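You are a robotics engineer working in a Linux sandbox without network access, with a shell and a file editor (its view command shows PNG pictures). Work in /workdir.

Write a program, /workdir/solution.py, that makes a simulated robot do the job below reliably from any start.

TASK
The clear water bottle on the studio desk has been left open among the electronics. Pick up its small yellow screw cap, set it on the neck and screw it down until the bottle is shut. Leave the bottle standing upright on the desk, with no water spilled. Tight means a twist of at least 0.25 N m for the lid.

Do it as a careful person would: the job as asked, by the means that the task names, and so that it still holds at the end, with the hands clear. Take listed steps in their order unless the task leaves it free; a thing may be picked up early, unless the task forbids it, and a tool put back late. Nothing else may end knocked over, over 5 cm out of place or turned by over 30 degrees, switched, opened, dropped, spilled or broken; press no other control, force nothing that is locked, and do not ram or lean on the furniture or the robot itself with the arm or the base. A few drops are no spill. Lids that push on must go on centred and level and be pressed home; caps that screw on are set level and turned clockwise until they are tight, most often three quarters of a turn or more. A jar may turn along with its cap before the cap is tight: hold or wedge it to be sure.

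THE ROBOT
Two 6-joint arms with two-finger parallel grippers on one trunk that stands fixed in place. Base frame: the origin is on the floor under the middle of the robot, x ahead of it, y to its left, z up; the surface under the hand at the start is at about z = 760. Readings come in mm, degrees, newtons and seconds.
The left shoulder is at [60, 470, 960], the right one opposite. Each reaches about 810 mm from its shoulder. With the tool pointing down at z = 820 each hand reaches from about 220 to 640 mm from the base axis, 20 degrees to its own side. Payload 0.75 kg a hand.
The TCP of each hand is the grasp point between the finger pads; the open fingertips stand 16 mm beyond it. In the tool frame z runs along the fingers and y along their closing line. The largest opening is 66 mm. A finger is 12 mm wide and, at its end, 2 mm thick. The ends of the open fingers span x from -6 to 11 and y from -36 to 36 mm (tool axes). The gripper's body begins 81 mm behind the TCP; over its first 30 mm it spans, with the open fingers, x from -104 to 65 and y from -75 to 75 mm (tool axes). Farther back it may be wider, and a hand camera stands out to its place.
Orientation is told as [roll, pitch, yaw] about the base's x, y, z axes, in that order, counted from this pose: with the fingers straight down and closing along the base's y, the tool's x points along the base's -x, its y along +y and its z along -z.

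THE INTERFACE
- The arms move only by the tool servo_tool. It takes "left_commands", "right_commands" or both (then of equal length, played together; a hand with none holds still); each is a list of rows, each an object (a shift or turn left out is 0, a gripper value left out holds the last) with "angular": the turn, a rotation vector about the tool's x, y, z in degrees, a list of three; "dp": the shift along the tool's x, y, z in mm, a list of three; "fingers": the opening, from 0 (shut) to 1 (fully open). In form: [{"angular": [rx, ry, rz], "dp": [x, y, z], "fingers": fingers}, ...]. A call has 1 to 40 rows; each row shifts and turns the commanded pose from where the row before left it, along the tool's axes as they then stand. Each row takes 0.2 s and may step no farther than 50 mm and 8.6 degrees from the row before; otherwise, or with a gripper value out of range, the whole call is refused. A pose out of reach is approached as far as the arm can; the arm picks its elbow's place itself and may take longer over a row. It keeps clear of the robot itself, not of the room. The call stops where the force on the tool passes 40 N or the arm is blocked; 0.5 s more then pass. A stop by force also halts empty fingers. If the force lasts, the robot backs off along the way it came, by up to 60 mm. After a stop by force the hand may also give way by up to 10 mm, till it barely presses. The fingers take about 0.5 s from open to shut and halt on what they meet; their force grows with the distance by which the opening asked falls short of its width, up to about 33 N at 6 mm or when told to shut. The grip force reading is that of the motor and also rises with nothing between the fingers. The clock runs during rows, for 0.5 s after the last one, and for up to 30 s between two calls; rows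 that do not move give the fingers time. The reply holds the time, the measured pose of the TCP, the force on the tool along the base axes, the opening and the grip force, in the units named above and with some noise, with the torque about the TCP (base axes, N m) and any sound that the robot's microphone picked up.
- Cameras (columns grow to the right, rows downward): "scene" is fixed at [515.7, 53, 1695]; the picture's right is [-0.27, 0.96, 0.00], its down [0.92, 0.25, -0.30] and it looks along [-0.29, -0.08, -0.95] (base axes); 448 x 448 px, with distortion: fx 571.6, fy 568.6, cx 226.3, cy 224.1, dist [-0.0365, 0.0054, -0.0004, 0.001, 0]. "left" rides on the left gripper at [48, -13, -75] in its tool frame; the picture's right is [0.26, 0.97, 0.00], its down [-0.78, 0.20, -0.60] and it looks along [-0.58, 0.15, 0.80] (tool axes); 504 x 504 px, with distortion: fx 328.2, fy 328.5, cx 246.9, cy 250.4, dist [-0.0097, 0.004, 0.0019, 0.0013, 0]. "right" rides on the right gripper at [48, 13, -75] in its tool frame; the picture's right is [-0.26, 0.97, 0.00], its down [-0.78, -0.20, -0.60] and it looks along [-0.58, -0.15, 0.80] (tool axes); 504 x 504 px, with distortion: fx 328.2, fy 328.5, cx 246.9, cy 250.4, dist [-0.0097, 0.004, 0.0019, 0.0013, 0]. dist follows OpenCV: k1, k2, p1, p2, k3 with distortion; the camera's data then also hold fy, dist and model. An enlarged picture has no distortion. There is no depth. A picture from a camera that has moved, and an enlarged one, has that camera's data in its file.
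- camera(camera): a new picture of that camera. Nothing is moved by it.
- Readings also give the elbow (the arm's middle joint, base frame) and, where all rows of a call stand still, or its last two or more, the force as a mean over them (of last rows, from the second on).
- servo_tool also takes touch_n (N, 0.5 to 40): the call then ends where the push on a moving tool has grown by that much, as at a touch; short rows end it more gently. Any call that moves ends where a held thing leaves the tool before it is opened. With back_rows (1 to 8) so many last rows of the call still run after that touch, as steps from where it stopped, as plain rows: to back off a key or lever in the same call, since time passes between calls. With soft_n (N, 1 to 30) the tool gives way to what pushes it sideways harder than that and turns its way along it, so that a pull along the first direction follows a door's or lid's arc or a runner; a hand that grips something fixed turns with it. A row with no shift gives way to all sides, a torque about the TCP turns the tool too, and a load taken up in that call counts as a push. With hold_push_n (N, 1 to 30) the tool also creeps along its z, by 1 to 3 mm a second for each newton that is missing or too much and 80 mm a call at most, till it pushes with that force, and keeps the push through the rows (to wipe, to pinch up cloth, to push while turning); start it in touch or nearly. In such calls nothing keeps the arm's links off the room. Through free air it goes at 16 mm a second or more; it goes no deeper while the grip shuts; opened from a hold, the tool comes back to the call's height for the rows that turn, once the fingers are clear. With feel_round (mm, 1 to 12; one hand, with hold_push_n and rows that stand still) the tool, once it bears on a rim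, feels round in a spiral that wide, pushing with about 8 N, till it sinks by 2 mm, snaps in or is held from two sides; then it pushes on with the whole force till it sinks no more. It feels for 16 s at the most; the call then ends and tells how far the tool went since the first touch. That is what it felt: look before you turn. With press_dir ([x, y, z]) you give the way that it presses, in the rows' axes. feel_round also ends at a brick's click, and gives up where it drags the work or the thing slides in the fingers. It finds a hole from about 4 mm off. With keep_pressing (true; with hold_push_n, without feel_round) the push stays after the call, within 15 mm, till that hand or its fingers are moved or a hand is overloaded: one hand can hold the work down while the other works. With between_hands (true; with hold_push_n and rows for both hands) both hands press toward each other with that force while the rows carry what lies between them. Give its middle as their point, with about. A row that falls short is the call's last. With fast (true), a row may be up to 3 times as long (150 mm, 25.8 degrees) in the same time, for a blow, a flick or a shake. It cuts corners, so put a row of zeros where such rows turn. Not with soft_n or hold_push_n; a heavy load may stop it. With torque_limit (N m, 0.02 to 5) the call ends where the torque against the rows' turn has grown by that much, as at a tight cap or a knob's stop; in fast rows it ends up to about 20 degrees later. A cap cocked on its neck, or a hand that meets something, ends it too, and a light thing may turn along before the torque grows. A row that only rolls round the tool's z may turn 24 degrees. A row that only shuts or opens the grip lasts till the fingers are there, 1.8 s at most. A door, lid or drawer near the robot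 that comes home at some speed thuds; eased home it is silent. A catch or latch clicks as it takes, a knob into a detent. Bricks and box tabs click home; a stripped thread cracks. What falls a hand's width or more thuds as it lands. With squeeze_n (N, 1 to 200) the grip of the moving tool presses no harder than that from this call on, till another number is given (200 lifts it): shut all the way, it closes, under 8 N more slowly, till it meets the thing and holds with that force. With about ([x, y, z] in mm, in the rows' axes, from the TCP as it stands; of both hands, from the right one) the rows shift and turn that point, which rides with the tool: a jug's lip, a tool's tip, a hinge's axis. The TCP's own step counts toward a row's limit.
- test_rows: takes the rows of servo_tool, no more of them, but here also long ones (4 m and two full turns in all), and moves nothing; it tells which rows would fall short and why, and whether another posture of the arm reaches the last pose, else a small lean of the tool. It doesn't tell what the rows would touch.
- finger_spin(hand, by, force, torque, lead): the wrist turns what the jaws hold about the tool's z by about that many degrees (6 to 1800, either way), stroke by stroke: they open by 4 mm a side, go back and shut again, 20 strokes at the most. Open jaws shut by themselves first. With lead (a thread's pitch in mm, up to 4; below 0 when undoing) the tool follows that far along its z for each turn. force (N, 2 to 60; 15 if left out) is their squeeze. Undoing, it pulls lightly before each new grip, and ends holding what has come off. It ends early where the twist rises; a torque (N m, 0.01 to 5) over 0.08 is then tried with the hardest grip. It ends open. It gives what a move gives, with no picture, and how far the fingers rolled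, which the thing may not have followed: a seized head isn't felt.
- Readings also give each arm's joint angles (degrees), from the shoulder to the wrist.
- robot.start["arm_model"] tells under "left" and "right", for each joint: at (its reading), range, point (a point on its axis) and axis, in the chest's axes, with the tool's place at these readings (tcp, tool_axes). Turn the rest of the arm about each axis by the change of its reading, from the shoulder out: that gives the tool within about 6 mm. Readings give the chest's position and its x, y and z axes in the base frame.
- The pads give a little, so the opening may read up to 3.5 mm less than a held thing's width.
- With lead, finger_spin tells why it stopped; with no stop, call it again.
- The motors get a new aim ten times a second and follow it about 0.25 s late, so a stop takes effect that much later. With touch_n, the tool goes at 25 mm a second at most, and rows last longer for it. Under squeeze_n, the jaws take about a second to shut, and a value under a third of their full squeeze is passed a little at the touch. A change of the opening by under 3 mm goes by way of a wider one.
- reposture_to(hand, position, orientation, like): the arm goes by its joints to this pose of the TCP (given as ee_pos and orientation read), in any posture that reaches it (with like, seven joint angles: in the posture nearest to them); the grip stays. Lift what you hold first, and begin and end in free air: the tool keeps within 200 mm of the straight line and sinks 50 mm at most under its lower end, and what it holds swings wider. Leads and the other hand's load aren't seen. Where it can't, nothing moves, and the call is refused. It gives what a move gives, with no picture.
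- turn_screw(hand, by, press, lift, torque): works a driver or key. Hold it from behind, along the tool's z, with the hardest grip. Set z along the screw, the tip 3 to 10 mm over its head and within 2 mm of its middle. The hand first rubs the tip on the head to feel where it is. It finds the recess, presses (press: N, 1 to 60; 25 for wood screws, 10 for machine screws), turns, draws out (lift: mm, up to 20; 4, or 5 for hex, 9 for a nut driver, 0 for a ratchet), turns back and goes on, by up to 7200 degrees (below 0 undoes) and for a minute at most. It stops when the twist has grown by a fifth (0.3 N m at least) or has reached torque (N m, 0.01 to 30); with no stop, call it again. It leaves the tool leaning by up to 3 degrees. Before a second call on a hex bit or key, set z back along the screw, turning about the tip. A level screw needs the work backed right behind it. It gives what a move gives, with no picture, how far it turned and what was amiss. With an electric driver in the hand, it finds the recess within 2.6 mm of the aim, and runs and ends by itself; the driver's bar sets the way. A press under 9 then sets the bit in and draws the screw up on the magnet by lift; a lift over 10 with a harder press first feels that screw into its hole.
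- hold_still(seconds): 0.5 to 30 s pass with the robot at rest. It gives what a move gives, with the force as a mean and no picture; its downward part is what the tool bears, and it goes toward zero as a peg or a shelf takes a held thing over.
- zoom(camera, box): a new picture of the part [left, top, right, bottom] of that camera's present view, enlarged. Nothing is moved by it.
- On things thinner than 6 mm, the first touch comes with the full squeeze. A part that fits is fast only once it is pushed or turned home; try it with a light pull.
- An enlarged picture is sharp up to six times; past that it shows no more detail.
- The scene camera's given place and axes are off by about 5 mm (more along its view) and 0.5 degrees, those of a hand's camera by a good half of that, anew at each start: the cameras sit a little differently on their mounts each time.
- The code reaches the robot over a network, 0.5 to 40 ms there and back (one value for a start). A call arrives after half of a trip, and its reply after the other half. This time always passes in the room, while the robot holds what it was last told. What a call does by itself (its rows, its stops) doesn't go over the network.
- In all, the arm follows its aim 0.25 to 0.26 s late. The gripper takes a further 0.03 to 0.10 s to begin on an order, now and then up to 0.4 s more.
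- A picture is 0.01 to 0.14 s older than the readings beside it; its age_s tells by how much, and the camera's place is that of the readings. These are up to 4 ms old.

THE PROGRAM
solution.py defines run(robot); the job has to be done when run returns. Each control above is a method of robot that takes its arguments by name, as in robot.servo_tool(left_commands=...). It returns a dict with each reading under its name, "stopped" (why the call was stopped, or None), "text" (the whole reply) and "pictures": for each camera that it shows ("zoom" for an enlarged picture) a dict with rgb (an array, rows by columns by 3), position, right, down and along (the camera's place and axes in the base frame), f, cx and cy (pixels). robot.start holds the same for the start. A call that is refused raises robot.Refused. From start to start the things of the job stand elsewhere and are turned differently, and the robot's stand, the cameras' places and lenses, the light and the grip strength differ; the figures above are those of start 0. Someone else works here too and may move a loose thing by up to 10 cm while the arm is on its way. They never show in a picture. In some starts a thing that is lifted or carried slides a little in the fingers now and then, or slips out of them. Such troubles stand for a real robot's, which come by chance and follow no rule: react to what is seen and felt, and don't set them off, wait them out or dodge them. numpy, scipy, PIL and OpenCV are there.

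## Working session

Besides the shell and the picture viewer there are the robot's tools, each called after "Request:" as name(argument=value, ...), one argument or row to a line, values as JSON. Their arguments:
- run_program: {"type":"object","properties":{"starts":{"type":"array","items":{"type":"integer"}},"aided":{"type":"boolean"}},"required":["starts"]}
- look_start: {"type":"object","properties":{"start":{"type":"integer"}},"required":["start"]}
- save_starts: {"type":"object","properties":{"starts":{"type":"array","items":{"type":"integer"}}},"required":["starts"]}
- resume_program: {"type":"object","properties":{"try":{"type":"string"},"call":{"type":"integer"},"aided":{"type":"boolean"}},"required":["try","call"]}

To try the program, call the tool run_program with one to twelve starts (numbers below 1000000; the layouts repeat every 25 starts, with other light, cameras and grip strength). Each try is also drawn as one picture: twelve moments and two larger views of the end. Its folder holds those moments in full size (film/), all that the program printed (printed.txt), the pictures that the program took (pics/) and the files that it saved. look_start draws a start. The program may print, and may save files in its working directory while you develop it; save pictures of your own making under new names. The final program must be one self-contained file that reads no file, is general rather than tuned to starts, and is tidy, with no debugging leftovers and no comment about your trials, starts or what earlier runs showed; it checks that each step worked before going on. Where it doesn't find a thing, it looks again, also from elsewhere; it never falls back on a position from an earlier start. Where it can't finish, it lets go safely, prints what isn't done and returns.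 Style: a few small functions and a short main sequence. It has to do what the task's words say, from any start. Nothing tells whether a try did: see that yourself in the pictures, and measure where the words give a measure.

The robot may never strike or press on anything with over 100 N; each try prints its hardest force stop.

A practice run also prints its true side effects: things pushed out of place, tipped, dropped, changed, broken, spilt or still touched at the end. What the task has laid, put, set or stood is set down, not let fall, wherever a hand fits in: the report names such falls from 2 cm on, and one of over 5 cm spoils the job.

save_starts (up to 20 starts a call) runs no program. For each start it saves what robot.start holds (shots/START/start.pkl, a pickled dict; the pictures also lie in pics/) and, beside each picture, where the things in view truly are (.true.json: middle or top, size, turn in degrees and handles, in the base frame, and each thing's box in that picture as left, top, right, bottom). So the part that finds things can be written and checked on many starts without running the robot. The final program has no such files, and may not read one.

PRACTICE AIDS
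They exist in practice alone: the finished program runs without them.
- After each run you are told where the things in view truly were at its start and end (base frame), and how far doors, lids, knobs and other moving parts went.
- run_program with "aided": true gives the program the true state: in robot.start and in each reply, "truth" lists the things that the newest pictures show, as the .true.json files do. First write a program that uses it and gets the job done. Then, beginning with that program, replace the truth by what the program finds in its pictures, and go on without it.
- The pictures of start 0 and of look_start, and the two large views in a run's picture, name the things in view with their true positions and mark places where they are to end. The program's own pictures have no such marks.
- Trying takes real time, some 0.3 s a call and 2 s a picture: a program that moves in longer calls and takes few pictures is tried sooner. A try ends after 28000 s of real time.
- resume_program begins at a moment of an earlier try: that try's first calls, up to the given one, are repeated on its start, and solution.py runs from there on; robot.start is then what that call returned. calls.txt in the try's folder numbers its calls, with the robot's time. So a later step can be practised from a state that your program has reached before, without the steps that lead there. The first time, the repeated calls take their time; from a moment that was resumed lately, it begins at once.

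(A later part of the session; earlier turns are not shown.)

Request:
run_program(
  starts=[4,5,6,8,10,12,13,14],
  aided=true,
)

```text
start 4: the program ran to its end; ended at 139 s after 138 calls; force stops 0; side effects: none; picture: runs/015_start4/film.png
truly, at the start (base frame, mm): water bottle middle [440.0, 47.0, 866.0], turned -19.0 degrees; lid middle [390.0, -70.0, 766.0], turned -90.0 degrees
truly, at the end (base frame, mm): water bottle middle [421.0, -104.0, 866.0], turned -26.0 degrees; lid middle [421.0, -104.0, 970.0], turned -4.0 degrees; keypad enter key middle [638.0, -187.0, 767.0], slid to -0.0 (shut 0.0, open 1.0); keypad full-stop key middle [638.0, -169.0, 767.0], slid to -0.0 (shut 0.0, open 1.0); keypad zero key middle [638.0, -142.0, 767.0], slid to -0.0 (shut 0.0, open 1.0); keypad tab key middle [656.0, -187.0, 767.0], slid to -0.0 (shut 0.0, open 1.0); keypad three key middle [656.0, -169.0, 767.0], slid to -0.0 (shut 0.0, open 1.0); right arrow key middle [637.0, -110.0, 767.0], slid to -0.0 (shut 0.0, open 1.0); keypad two key middle [656.0, -151.0, 767.0], slid to -0.0 (shut 0.0, open 1.0); keypad one key middle [656.0, -133.0, 767.0], slid to -0.0 (shut 0.0, open 1.0); down arrow key middle [637.0, -92.0, 767.0], slid to -0.0 (shut 0.0, open 1.0); keypad equals key middle [675.0, -187.0, 768.0], slid to -0.0 (shut 0.0, open 1.0); second alt key middle [636.0, 1.0, 767.0], slid to -0.0 (shut 0.0, open 1.0); keypad six key middle [674.0, -169.0, 768.0], slid to -0.0 (shut 0.0, open 1.0); space bar middle [635.0, 76.0, 767.0], slid to -0.0 (shut 0.0, open 1.0); menu key middle [636.0, -21.0, 767.0], slid to -0.0 (shut 0.0, open 1.0)
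truly, parts that move: control key slides from 0 (shut) to 1 (open) mm: -0 at the start, -0 to -0 on the way, -0 at the end; keypad enter key slides from 0 (shut) to 1 (open) mm: -0 at the start, -0 to -0 on the way, -0 at the end; keypad full-stop key slides from 0 (shut) to 1 (open) mm: -0 at the start, -0 to -0 on the way, -0 at the end; keypad zero key slides from 0 (shut) to 1 (open) mm: -0 at the start, -0 to -0 on the way, -0 at the end; right arrow key slides from 0 (shut) to 1 (open) mm: -0 at the start, -0 to -0 on the way, -0 at the end; down arrow key slides from 0 (shut) to 1 (open) mm: -0 at the start, -0 to -0 on the way, -0 at the end; keypad tab key slides from 0 (shut) to 1 (open) mm: -0 at the start, -0 to -0 on the way, -0 at the end; keypad three key slides from 0 (shut) to 1 (open) mm: -0 at the start, -0 to -0 on the way, -0 at the end

start 5: the program ran to its end; ended at 193 s after 285 calls; force stops 0; side effects: water tipped; spilled 255 ml or g; water was pushed out of place; something was spilt; picture: runs/015_start5/film.png
truly, at the start (base frame, mm): water bottle middle [415.0, -27.0, 866.0], turned 80.0 degrees; lid middle [340.0, -70.0, 766.0], turned -90.0 degrees; keypad full-stop key middle [588.0, -169.0, 767.0], slid to -0.0 (shut 0.0, open 1.0); keypad zero key middle [588.0, -142.0, 767.0], slid to -0.0 (shut 0.0, open 1.0); keypad enter key middle [588.0, -187.0, 767.0], slid to -0.0 (shut 0.0, open 1.0); right arrow key middle [587.0, -110.0, 767.0], slid to -0.0 (shut 0.0, open 1.0); down arrow key middle [587.0, -92.0, 767.0], slid to -0.0 (shut 0.0, open 1.0); left arrow key middle [587.0, -74.0, 767.0], slid to -0.0 (shut 0.0, open 1.0); keypad two key middle [606.0, -151.0, 767.0], slid to -0.0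 (shut 0.0, open 1.0); keypad three key middle [606.0, -169.0, 767.0], slid to -0.0 (shut 0.0, open 1.0); keypad one key middle [606.0, -133.0, 767.0], slid to -0.0 (shut 0.0, open 1.0); keypad tab key middle [606.0, -187.0, 767.0], slid to -0.0 (shut 0.0, open 1.0); second control key middle [586.0, -46.0, 767.0], slid to -0.0 (shut 0.0, open 1.0); up arrow key middle [605.0, -92.0, 767.0], slid to -0.0 (shut 0.0, open 1.0); menu key middle [586.0, -21.0, 767.0], slid to -0.0 (shut 0.0, open 1.0); space bar middle [585.0, 76.0, 767.0], slid to -0.0 (shut 0.0, open 1.0)
truly, at the end (base frame, mm): water bottle middle [470.0, 225.0, 791.0], turned -177.0 degrees; menu click button middle [560.0, -479.0, 776.0], slid to -0.0 (shut 0.0, open 1.0); main click button middle [557.0, -417.0, 776.0], slid to -0.0 (shut 0.0, open 1.0); trackball ball middle [603.0, -445.0, 795.0], turned -90.0 degrees; lid middle [414.0, -316.0, 766.0], turned -83.0 degrees; trackball middle [598.0, -448.0, 776.0], turned -88.0 degrees; trackpad click plate middle [636.0, -285.0, 768.0], slid to -0.0 (shut 0.0, open 1.0); trackpad middle [638.0, -285.0, 765.0], turned -90.0 degrees; highest c key middle [752.0, -356.0, 817.0], turned to -0.0 degrees (shut 0.0, open 3.0); treble b key middle [743.0, -335.0, 817.0], turned to -0.0 degrees (shut 0.0, open 3.0); treble a key middle [742.0, -311.0, 817.0], turned to -0.0 degrees (shut 0.0, open 3.0); control key middle [583.0, 199.0, 767.0], slid to -0.0 (shut 0.0, open 1.0); fn key middle [583.0, 174.0, 767.0], slid to -0.0 (shut 0.0, open 1.0); treble g key middle [742.0, -287.0, 817.0], turned to -0.0 degrees (shut 0.0, open 3.0); keypad enter key middle [588.0, -187.0, 767.0], slid to -0.0 (shut 0.0, open 1.0); shift key middle [601.0, 193.0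, 767.0], slid to -0.0 (shut 0.0, open 1.0)
truly, parts that move: keypad full-stop key slides from 0 (shut) to 1 (open) mm: -0 at the start, -0 to -0 on the way, -0 at the end; keypad zero key slides from 0 (shut) to 1 (open) mm: -0 at the start, -0 to -0 on the way, -0 at the end; keypad enter key slides from 0 (shut) to 1 (open) mm: -0 at the start, -0 to -0 on the way, -0 at the end; right arrow key slides from 0 (shut) to 1 (open) mm: -0 at the start, -0 to -0 on the way, -0 at the end; down arrow key slides from 0 (shut) to 1 (open) mm: -0 at the start, -0 to -0 on the way, -0 at the end; left arrow key slides from 0 (shut) to 1 (open) mm: -0 at the start, -0 to -0 on the way, -0 at the end; keypad two key slides from 0 (shut) to 1 (open) mm: -0 at the start, -0 to -0 on the way, -0 at the end; keypad three key slides from 0 (shut) to 1 (open) mm: -0 at the start, -0 to -0 on the way, -0 at the end
<run_path>.Trouble: the cap is not on the bottle

start 6: the program ran to its end; ended at 118 s after 105 calls; force stops 0; side effects: none; picture: runs/015_start6/film.png
truly, at the start (base frame, mm): water bottle middle [427.0, 29.0, 866.0], turned -151.0 degrees; lid middle [340.0, -120.0, 766.0], turned -90.0 degrees; alt key middle [583.0, 101.0, 767.0], slid to -0.0 (shut 0.0, open 1.0); fn key middle [583.0, 124.0, 767.0], slid to -0.0 (shut 0.0, open 1.0); control key middle [583.0, 149.0, 767.0], slid to -0.0 (shut 0.0, open 1.0)
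truly, at the end (base frame, mm): water bottle middle [416.0, -107.0, 866.0], turned -154.0 degrees; lid middle [416.0, -107.0, 970.0], turned -39.0 degrees; keypad full-stop key middle [588.0, -219.0, 767.0], slid to -0.0 (shut 0.0, open 1.0); keypad enter key middle [588.0, -237.0, 767.0], slid to -0.0 (shut 0.0, open 1.0); keypad zero key middle [588.0, -192.0, 767.0], slid to -0.0 (shut 0.0, open 1.0); right arrow key middle [587.0, -160.0, 767.0], slid to -0.0 (shut 0.0, open 1.0); keypad three key middle [606.0, -219.0, 767.0], slid to -0.0 (shut 0.0, open 1.0); keypad tab key middle [606.0, -237.0, 767.0], slid to -0.0 (shut 0.0, open 1.0); keypad two key middle [606.0, -201.0, 767.0], slid to -0.0 (shut 0.0, open 1.0); down arrow key middle [587.0, -142.0, 767.0], slid to -0.0 (shut 0.0, open 1.0); keypad one key middle [606.0, -183.0, 767.0], slid to -0.0 (shut 0.0, open 1.0); left arrow key middle [587.0, -124.0, 767.0], slid to -0.0 (shut 0.0, open 1.0); keypad six key middle [624.0, -219.0, 768.0], slid to -0.0 (shut 0.0, open 1.0); keypad equals key middle [625.0, -237.0, 768.0], slid to -0.0 (shut 0.0, open 1.0); up arrow key middle [605.0, -142.0, 767.0], slid to -0.0 (shut 0.0, open 1.0); keypad five key middle [624.0, -201.0, 768.0], slid to -0.0 (shut 0.0, open 1.0)
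truly, parts that move: alt key slides from 0 (shut) to 1 (open) mm: -0 at the start, -0 to -0 on the way, -0 at the end; fn key slides from 0 (shut) to 1 (open) mm: -0 at the start, -0 to -0 on the way, -0 at the end; control key slides from 0 (shut) to 1 (open) mm: -0 at the start, -0 to -0 on the way, -0 at the end; shift key slides from 0 (shut) to 1 (open) mm: -0 at the start, -0 to -0 on the way, -0 at the end; second control key slides from 0 (shut) to 1 (open) mm: -0 at the start, -0 to -0 on the way, -0 at the end; menu key slides from 0 (shut) to 1 (open) mm: -0 at the start, -0 to -0 on the way, -0 at the end; left arrow key slides from 0 (shut) to 1 (open) mm: -0 at the start, -0 to -0 on the way, -0 at the end; second alt key slides from 0 (shut) to 1 (open) mm: -0 at the start, -0 to -0 on the way, -0 at the end

start 8: the program ran to its end; ended at 154 s after 144 calls; force stops 0; side effects: none; picture: runs/015_start8/film.png
truly, at the start (base frame, mm): water bottle middle [367.0, 44.0, 866.0], turned -7.0 degrees; lid middle [440.0, -120.0, 766.0], turned -90.0 degrees
truly, at the end (base frame, mm): water bottle middle [412.0, -115.0, 866.0], turned -7.0 degrees; lid middle [412.0, -115.0, 970.0], turned -89.0 degrees; keypad enter key middle [688.0, -237.0, 767.0], slid to -0.0 (shut 0.0, open 1.0); keypad full-stop key middle [688.0, -219.0, 767.0], slid to -0.0 (shut 0.0, open 1.0); keypad zero key middle [688.0, -192.0, 767.0], slid to -0.0 (shut 0.0, open 1.0); right arrow key middle [687.0, -160.0, 767.0], slid to -0.0 (shut 0.0, open 1.0); down arrow key middle [687.0, -142.0, 767.0], slid to -0.0 (shut 0.0, open 1.0); keypad three key middle [706.0, -219.0, 767.0], slid to -0.0 (shut 0.0, open 1.0); keypad two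 key middle [706.0, -201.0, 767.0], slid to -0.0 (shut 0.0, open 1.0); left arrow key middle [687.0, -124.0, 767.0], slid to -0.0 (shut 0.0, open 1.0); keypad one key middle [706.0, -183.0, 767.0], slid to -0.0 (shut 0.0, open 1.0); up arrow key middle [705.0, -142.0, 767.0], slid to -0.0 (shut 0.0, open 1.0); space bar middle [685.0, 26.0, 767.0], slid to -0.0 (shut 0.0, open 1.0); second control key middle [686.0, -96.0, 767.0], slid to -0.0 (shut 0.0, open 1.0); keypad five key middle [724.0, -201.0, 768.0], slid to -0.0 (shut 0.0, open 1.0); keypad four key middle [724.0, -182.0, 768.0], slid to -0.0 (shut 0.0, open 1.0)
truly, parts that move: keypad zero key slides from 0 (shut) to 1 (open) mm: -0 at the start, -0 to -0 on the way, -0 at the end; right arrow key slides from 0 (shut) to 1 (open) mm: -0 at the start, -0 to -0 on the way, -0 at the end; keypad full-stop key slides from 0 (shut) to 1 (open) mm: -0 at the start, -0 to -0 on the way, -0 at the end; down arrow key slides from 0 (shut) to 1 (open) mm: -0 at the start, -0 to -0 on the way, -0 at the end; keypad enter key slides from 0 (shut) to 1 (open) mm: -0 at the start, -0 to -0 on the way, -0 at the end; left arrow key slides from 0 (shut) to 1 (open) mm: -0 at the start, -0 to -0 on the way, -0 at the end; second control key slides from 0 (shut) to 1 (open) mm: -0 at the start, -0 to -0 on the way, -0 at the end; keypad one key slides from 0 (shut) to 1 (open) mm: -0 at the start, -0 to -0 on the way, -0 at the end

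start 10: the program ran to its end; ended at 143 s after 141 calls; force stops 0; side effects: none; picture: runs/015_start10/film.png
truly, at the start (base frame, mm): water bottle middle [402.0, 42.0, 866.0], turned 163.0 degrees; lid middle [490.0, -70.0, 766.0], turned -90.0 degrees
truly, at the end (base frame, mm): water bottle middle [420.0, -112.0, 866.0], turned 155.0 degrees; lid middle [420.0, -112.0, 970.0], turned -7.0 degrees; keypad enter key middle [738.0, -188.0, 767.0], slid to -0.0 (shut 0.0, open 1.0); keypad full-stop key middle [738.0, -169.0, 767.0], slid to -0.0 (shut 0.0, open 1.0); keypad zero key middle [738.0, -142.0, 767.0], slid to -0.0 (shut 0.0, open 1.0); second alt key middle [736.0, 1.0, 767.0], slid to -0.0 (shut 0.0, open 1.0); menu key middle [736.0, -22.0, 767.0], slid to -0.0 (shut 0.0, open 1.0); space bar middle [735.0, 76.0, 767.0], slid to -0.0 (shut 0.0, open 1.0); second control key middle [736.0, -47.0, 767.0], slid to -0.0 (shut 0.0, open 1.0); right arrow key middle [737.0, -110.0, 767.0], slid to -0.0 (shut 0.0, open 1.0); keypad three key middle [756.0, -169.0, 767.0], slid to -0.0 (shut 0.0, open 1.0); keypad two key middle [756.0, -151.0, 767.0], slid to -0.0 (shut 0.0, open 1.0); down arrow key middle [737.0, -92.0, 767.0], slid to -0.0 (shut 0.0, open 1.0); full-stop key middle [754.0, 17.0, 767.0], slid to -0.0 (shut 0.0, open 1.0); comma key middle [753.0, 36.0, 767.0], slid to -0.0 (shut 0.0, open 1.0); slash key middle [754.0, -1.0, 767.0], slid to -0.0 (shut 0.0, open 1.0)
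truly, parts that move: keypad enter key slides from 0 (shut) to 1 (open) mm: -0 at the start, -0 to -0 on the way, -0 at the end; keypad full-stop key slides from 0 (shut) to 1 (open) mm: -0 at the start, -0 to -0 on the way, -0 at the end; keypad zero key slides from 0 (shut) to 1 (open) mm: -0 at the start, -0 to -0 on the way, -0 at the end; right arrow key slides from 0 (shut) to 1 (open) mm: -0 at the start, -0 to -0 on the way, -0 at the end; main click button slides from 0 (shut) to 1 (open) mm: -0 at the start, -0 to -0 on the way, -0 at the end; menu click button slides from 0 (shut) to 1 (open) mm: -0 at the start, -0 to -0 on the way, -0 at the end; alt key slides from 0 (shut) to 1 (open) mm: -0 at the start, -0 to -0 on the way, -0 at the end; fn key slides from 0 (shut) to 1 (open) mm: -0 at the start, -0 to -0 on the way, -0 at the end

start 12: the program ran to its end; ended at 212 s after 317 calls; force stops 0; side effects: none; picture: runs/015_start12/film.png
truly, at the start (base frame, mm): water bottle middle [399.0, 15.0, 866.0], turned -159.0 degrees; lid middle [340.0, -120.0, 766.0], turned -90.0 degrees; alt key middle [583.0, 101.0, 767.0], slid to -0.0 (shut 0.0, open 1.0); fn key middle [583.0, 124.0, 767.0], slid to -0.0 (shut 0.0, open 1.0); space bar middle [585.0, 26.0, 767.0], slid to -0.0 (shut 0.0, open 1.0); control key middle [583.0, 149.0, 767.0], slid to -0.0 (shut 0.0, open 1.0); letter c key middle [602.0, 77.0, 767.0], slid to -0.0 (shut 0.0, open 1.0); letter x key middle [602.0, 95.0, 767.0], slid to -0.0 (shut 0.0, open 1.0); letter v key middle [602.0, 59.0, 767.0], slid to -0.0 (shut 0.0, open 1.0); letter z key middle [601.0, 113.0, 767.0], slid to -0.0 (shut 0.0, open 1.0); letter b key middle [603.0, 40.0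, 767.0], slid to -0.0 (shut 0.0, open 1.0); letter n key middle [603.0, 22.0, 767.0], slid to -0.0 (shut 0.0, open 1.0)
truly, at the end (base frame, mm): water bottle middle [409.0, -104.0, 866.0], turned -160.0 degrees; main click button middle [557.0, -467.0, 776.0], slid to -0.0 (shut 0.0, open 1.0); menu click button middle [560.0, -529.0, 776.0], slid to -0.0 (shut 0.0, open 1.0); trackball ball middle [603.0, -495.0, 795.0], turned -90.0 degrees; lid middle [412.0, -317.0, 766.0], turned -91.0 degrees; trackball middle [598.0, -498.0, 776.0], turned -88.0 degrees; trackpad click plate middle [636.0, -335.0, 768.0], slid to -0.0 (shut 0.0, open 1.0); trackpad middle [638.0, -335.0, 765.0], turned -90.0 degrees; treble b key middle [743.0, -385.0, 817.0], turned to -0.0 degrees (shut 0.0, open 3.0); keypad enter key middle [588.0, -237.0, 767.0], slid to -0.0 (shut 0.0, open 1.0); highest c key middle [752.0, -406.0, 817.0], turned to -0.0 degrees (shut 0.0, open 3.0); treble a key middle [742.0, -361.0, 817.0], turned to -0.0 degrees (shut 0.0, open 3.0); keypad tab key middle [606.0, -237.0, 767.0], slid to -0.0 (shut 0.0, open 1.0); keypad full-stop key middle [588.0, -219.0, 767.0], slid to -0.0 (shut 0.0, open 1.0); cassette middle [410.0, -790.0, 766.0], turned -102.0 degrees; treble g key middle [742.0, -337.0, 817.0], turned to -0.0 degrees (shut 0.0, open 3.0)
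truly, parts that move: alt key slides from 0 (shut) to 1 (open) mm: -0 at the start, -0 to -0 on the way, -0 at the end; fn key slides from 0 (shut) to 1 (open) mm: -0 at the start, -0 to -0 on the way, -0 at the end; space bar slides from 0 (shut) to 1 (open) mm: -0 at the start, -0 to -0 on the way, -0 at the end; control key slides from 0 (shut) to 1 (open) mm: -0 at the start, -0 to -0 on the way, -0 at the end; letter c key slides from 0 (shut) to 1 (open) mm: -0 at the start, -0 to -0 on the way, -0 at the end; letter x key slides from 0 (shut) to 1 (open) mm: -0 at the start, -0 to -0 on the way, -0 at the end; letter v key slides from 0 (shut) to 1 (open) mm: -0 at the start, -0 to -0 on the way, -0 at the end; letter z key slides from 0 (shut) to 1 (open) mm: -0 at the start, -0 to -0 on the way, -0 at the end
<run_path>.Trouble: the cap is not on the bottle

start 13: the program ran to its end; ended at 239 s after 303 calls; force stops 0; side effects: none; picture: runs/015_start13/film.png
truly, at the start (base frame, mm): water bottle middle [505.0, 96.0, 866.0], turned -101.0 degrees; lid middle [340.0, -20.0, 766.0], turned -90.0 degrees; control key middle [583.0, 249.0, 767.0], slid to -0.0 (shut 0.0, open 1.0); fn key middle [583.0, 224.0, 767.0], slid to -0.0 (shut 0.0, open 1.0); alt key middle [584.0, 201.0, 767.0], slid to -0.0 (shut 0.0, open 1.0); shift key middle [601.0, 243.0, 767.0], slid to -0.0 (shut 0.0, open 1.0); letter z key middle [602.0, 213.0, 767.0], slid to -0.0 (shut 0.0, open 1.0); letter x key middle [602.0, 195.0, 767.0], slid to -0.0 (shut 0.0, open 1.0); letter c key middle [602.0, 177.0, 767.0], slid to -0.0 (shut 0.0, open 1.0); space bar middle [585.0, 126.0, 767.0], slid to -0.0 (shut 0.0, open 1.0); letter v key middle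 [602.0, 158.0, 767.0], slid to -0.0 (shut 0.0, open 1.0); caps key middle [619.0, 247.0, 768.0], slid to -0.0 (shut 0.0, open 1.0); letter a key middle [620.0, 222.0, 768.0], slid to -0.0 (shut 0.0, open 1.0); letter b key middle [603.0, 140.0, 767.0], slid to -0.0 (shut 0.0, open 1.0); letter s key middle [620.0, 204.0, 768.0], slid to -0.0 (shut 0.0, open 1.0); letter d key middle [620.0, 186.0, 768.0], slid to -0.0 (shut 0.0, open 1.0)
truly, at the end (base frame, mm): water bottle middle [407.0, -107.0, 866.0], turned -107.0 degrees; lid middle [407.0, -107.0, 970.0], turned -40.0 degrees; main click button middle [556.0, -367.0, 776.0], slid to -0.0 (shut 0.0, open 1.0); keypad enter key middle [588.0, -138.0, 767.0], slid to -0.0 (shut 0.0, open 1.0); menu key middle [586.0, 28.0, 767.0], slid to -0.0 (shut 0.0, open 1.0); second control key middle [586.0, 3.0, 767.0], slid to -0.0 (shut 0.0, open 1.0); keypad full-stop key middle [588.0, -119.0, 767.0], slid to -0.0 (shut 0.0, open 1.0); second alt key middle [586.0, 51.0, 767.0], slid to -0.0 (shut 0.0, open 1.0); left arrow key middle [587.0, -24.0, 767.0], slid to -0.0 (shut 0.0, open 1.0); keypad tab key middle [606.0, -137.0, 767.0], slid to -0.0 (shut 0.0, open 1.0); down arrow key middle [587.0, -42.0, 767.0], slid to -0.0 (shut 0.0, open 1.0); right arrow key middle [587.0, -60.0, 767.0], slid to -0.0 (shut 0.0, open 1.0); keypad three key middle [606.0, -119.0, 767.0], slid to -0.0 (shut 0.0, open 1.0); second shift key middle [604.0, 15.0, 767.0], slid to -0.0 (shut 0.0, open 1.0); slash key middle [604.0, 49.0, 767.0], slid to -0.0 (shut 0.0, open 1.0); full-stop key middle [604.0, 67.0, 767.0], slid to -0.0 (shut 0.0, open 1.0)
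truly, parts that move: control key slides from 0 (shut) to 1 (open) mm: -0 at the start, -0 to -0 on the way, -0 at the end; fn key slides from 0 (shut) to 1 (open) mm: -0 at the start, -0 to -0 on the way, -0 at the end; alt key slides from 0 (shut) to 1 (open) mm: -0 at the start, -0 to -0 on the way, -0 at the end; shift key slides from 0 (shut) to 1 (open) mm: -0 at the start, -0 to -0 on the way, -0 at the end; letter z key slides from 0 (shut) to 1 (open) mm: -0 at the start, -0 to -0 on the way, -0 at the end; letter x key slides from 0 (shut) to 1 (open) mm: -0 at the start, -0 to -0 on the way, -0 at the end; letter c key slides from 0 (shut) to 1 (open) mm: -0 at the start, -0 to -0 on the way, -0 at the end; space bar slides from 0 (shut) to 1 (open) mm: -0 at the start, -0 to -0 on the way, -0 at the end

start 14: the program ran to its end; ended at 133 s after 131 calls; force stops 0; side effects: none; picture: runs/015_start14/film.png
truly, at the start (base frame, mm): water bottle middle [356.0, 49.0, 866.0], turned -120.0 degrees; lid middle [440.0, -120.0, 766.0], turned -90.0 degrees
truly, at the end (base frame, mm): water bottle middle [400.0, -117.0, 866.0], turned -123.0 degrees; lid middle [400.0, -117.0, 970.0], turned 1.0 degrees; keypad full-stop key middle [688.0, -219.0, 767.0], slid to -0.0 (shut 0.0, open 1.0); keypad zero key middle [688.0, -192.0, 767.0], slid to -0.0 (shut 0.0, open 1.0); right arrow key middle [687.0, -160.0, 767.0], slid to -0.0 (shut 0.0, open 1.0); down arrow key middle [687.0, -142.0, 767.0], slid to -0.0 (shut 0.0, open 1.0); keypad two key middle [706.0, -201.0, 767.0], slid to -0.0 (shut 0.0, open 1.0); left arrow key middle [687.0, -124.0, 767.0], slid to -0.0 (shut 0.0, open 1.0); keypad one key middle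 [706.0, -183.0, 767.0], slid to -0.0 (shut 0.0, open 1.0); space bar middle [685.0, 26.0, 767.0], slid to -0.0 (shut 0.0, open 1.0); second control key middle [686.0, -96.0, 767.0], slid to -0.0 (shut 0.0, open 1.0); up arrow key middle [705.0, -142.0, 767.0], slid to -0.0 (shut 0.0, open 1.0); second alt key middle [686.0, -49.0, 767.0], slid to -0.0 (shut 0.0, open 1.0); menu key middle [686.0, -71.0, 767.0], slid to -0.0 (shut 0.0, open 1.0); alt key middle [683.0, 101.0, 767.0], slid to -0.0 (shut 0.0, open 1.0); letter n key middle [703.0, 22.0, 767.0], slid to -0.0 (shut 0.0, open 1.0)
truly, parts that move: keypad zero key slides from 0 (shut) to 1 (open) mm: -0 at the start, -0 to -0 on the way, -0 at the end; right arrow key slides from 0 (shut) to 1 (open) mm: -0 at the start, -0 to -0 on the way, -0 at the end; keypad full-stop key slides from 0 (shut) to 1 (open) mm: -0 at the start, -0 to -0 on the way, -0 at the end; down arrow key slides from 0 (shut) to 1 (open) mm: -0 at the start, -0 to -0 on the way, -0 at the end; keypad enter key slides from 0 (shut) to 1 (open) mm: -0 at the start, -0 to -0 on the way, -0 at the end; left arrow key slides from 0 (shut) to 1 (open) mm: -0 at the start, -0 to -0 on the way, -0 at the end; second control key slides from 0 (shut) to 1 (open) mm: -0 at the start, -0 to -0 on the way, -0 at the end; keypad one key slides from 0 (shut) to 1 (open) mm: -0 at the start, -0 to -0 on the way, -0 at the end
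```

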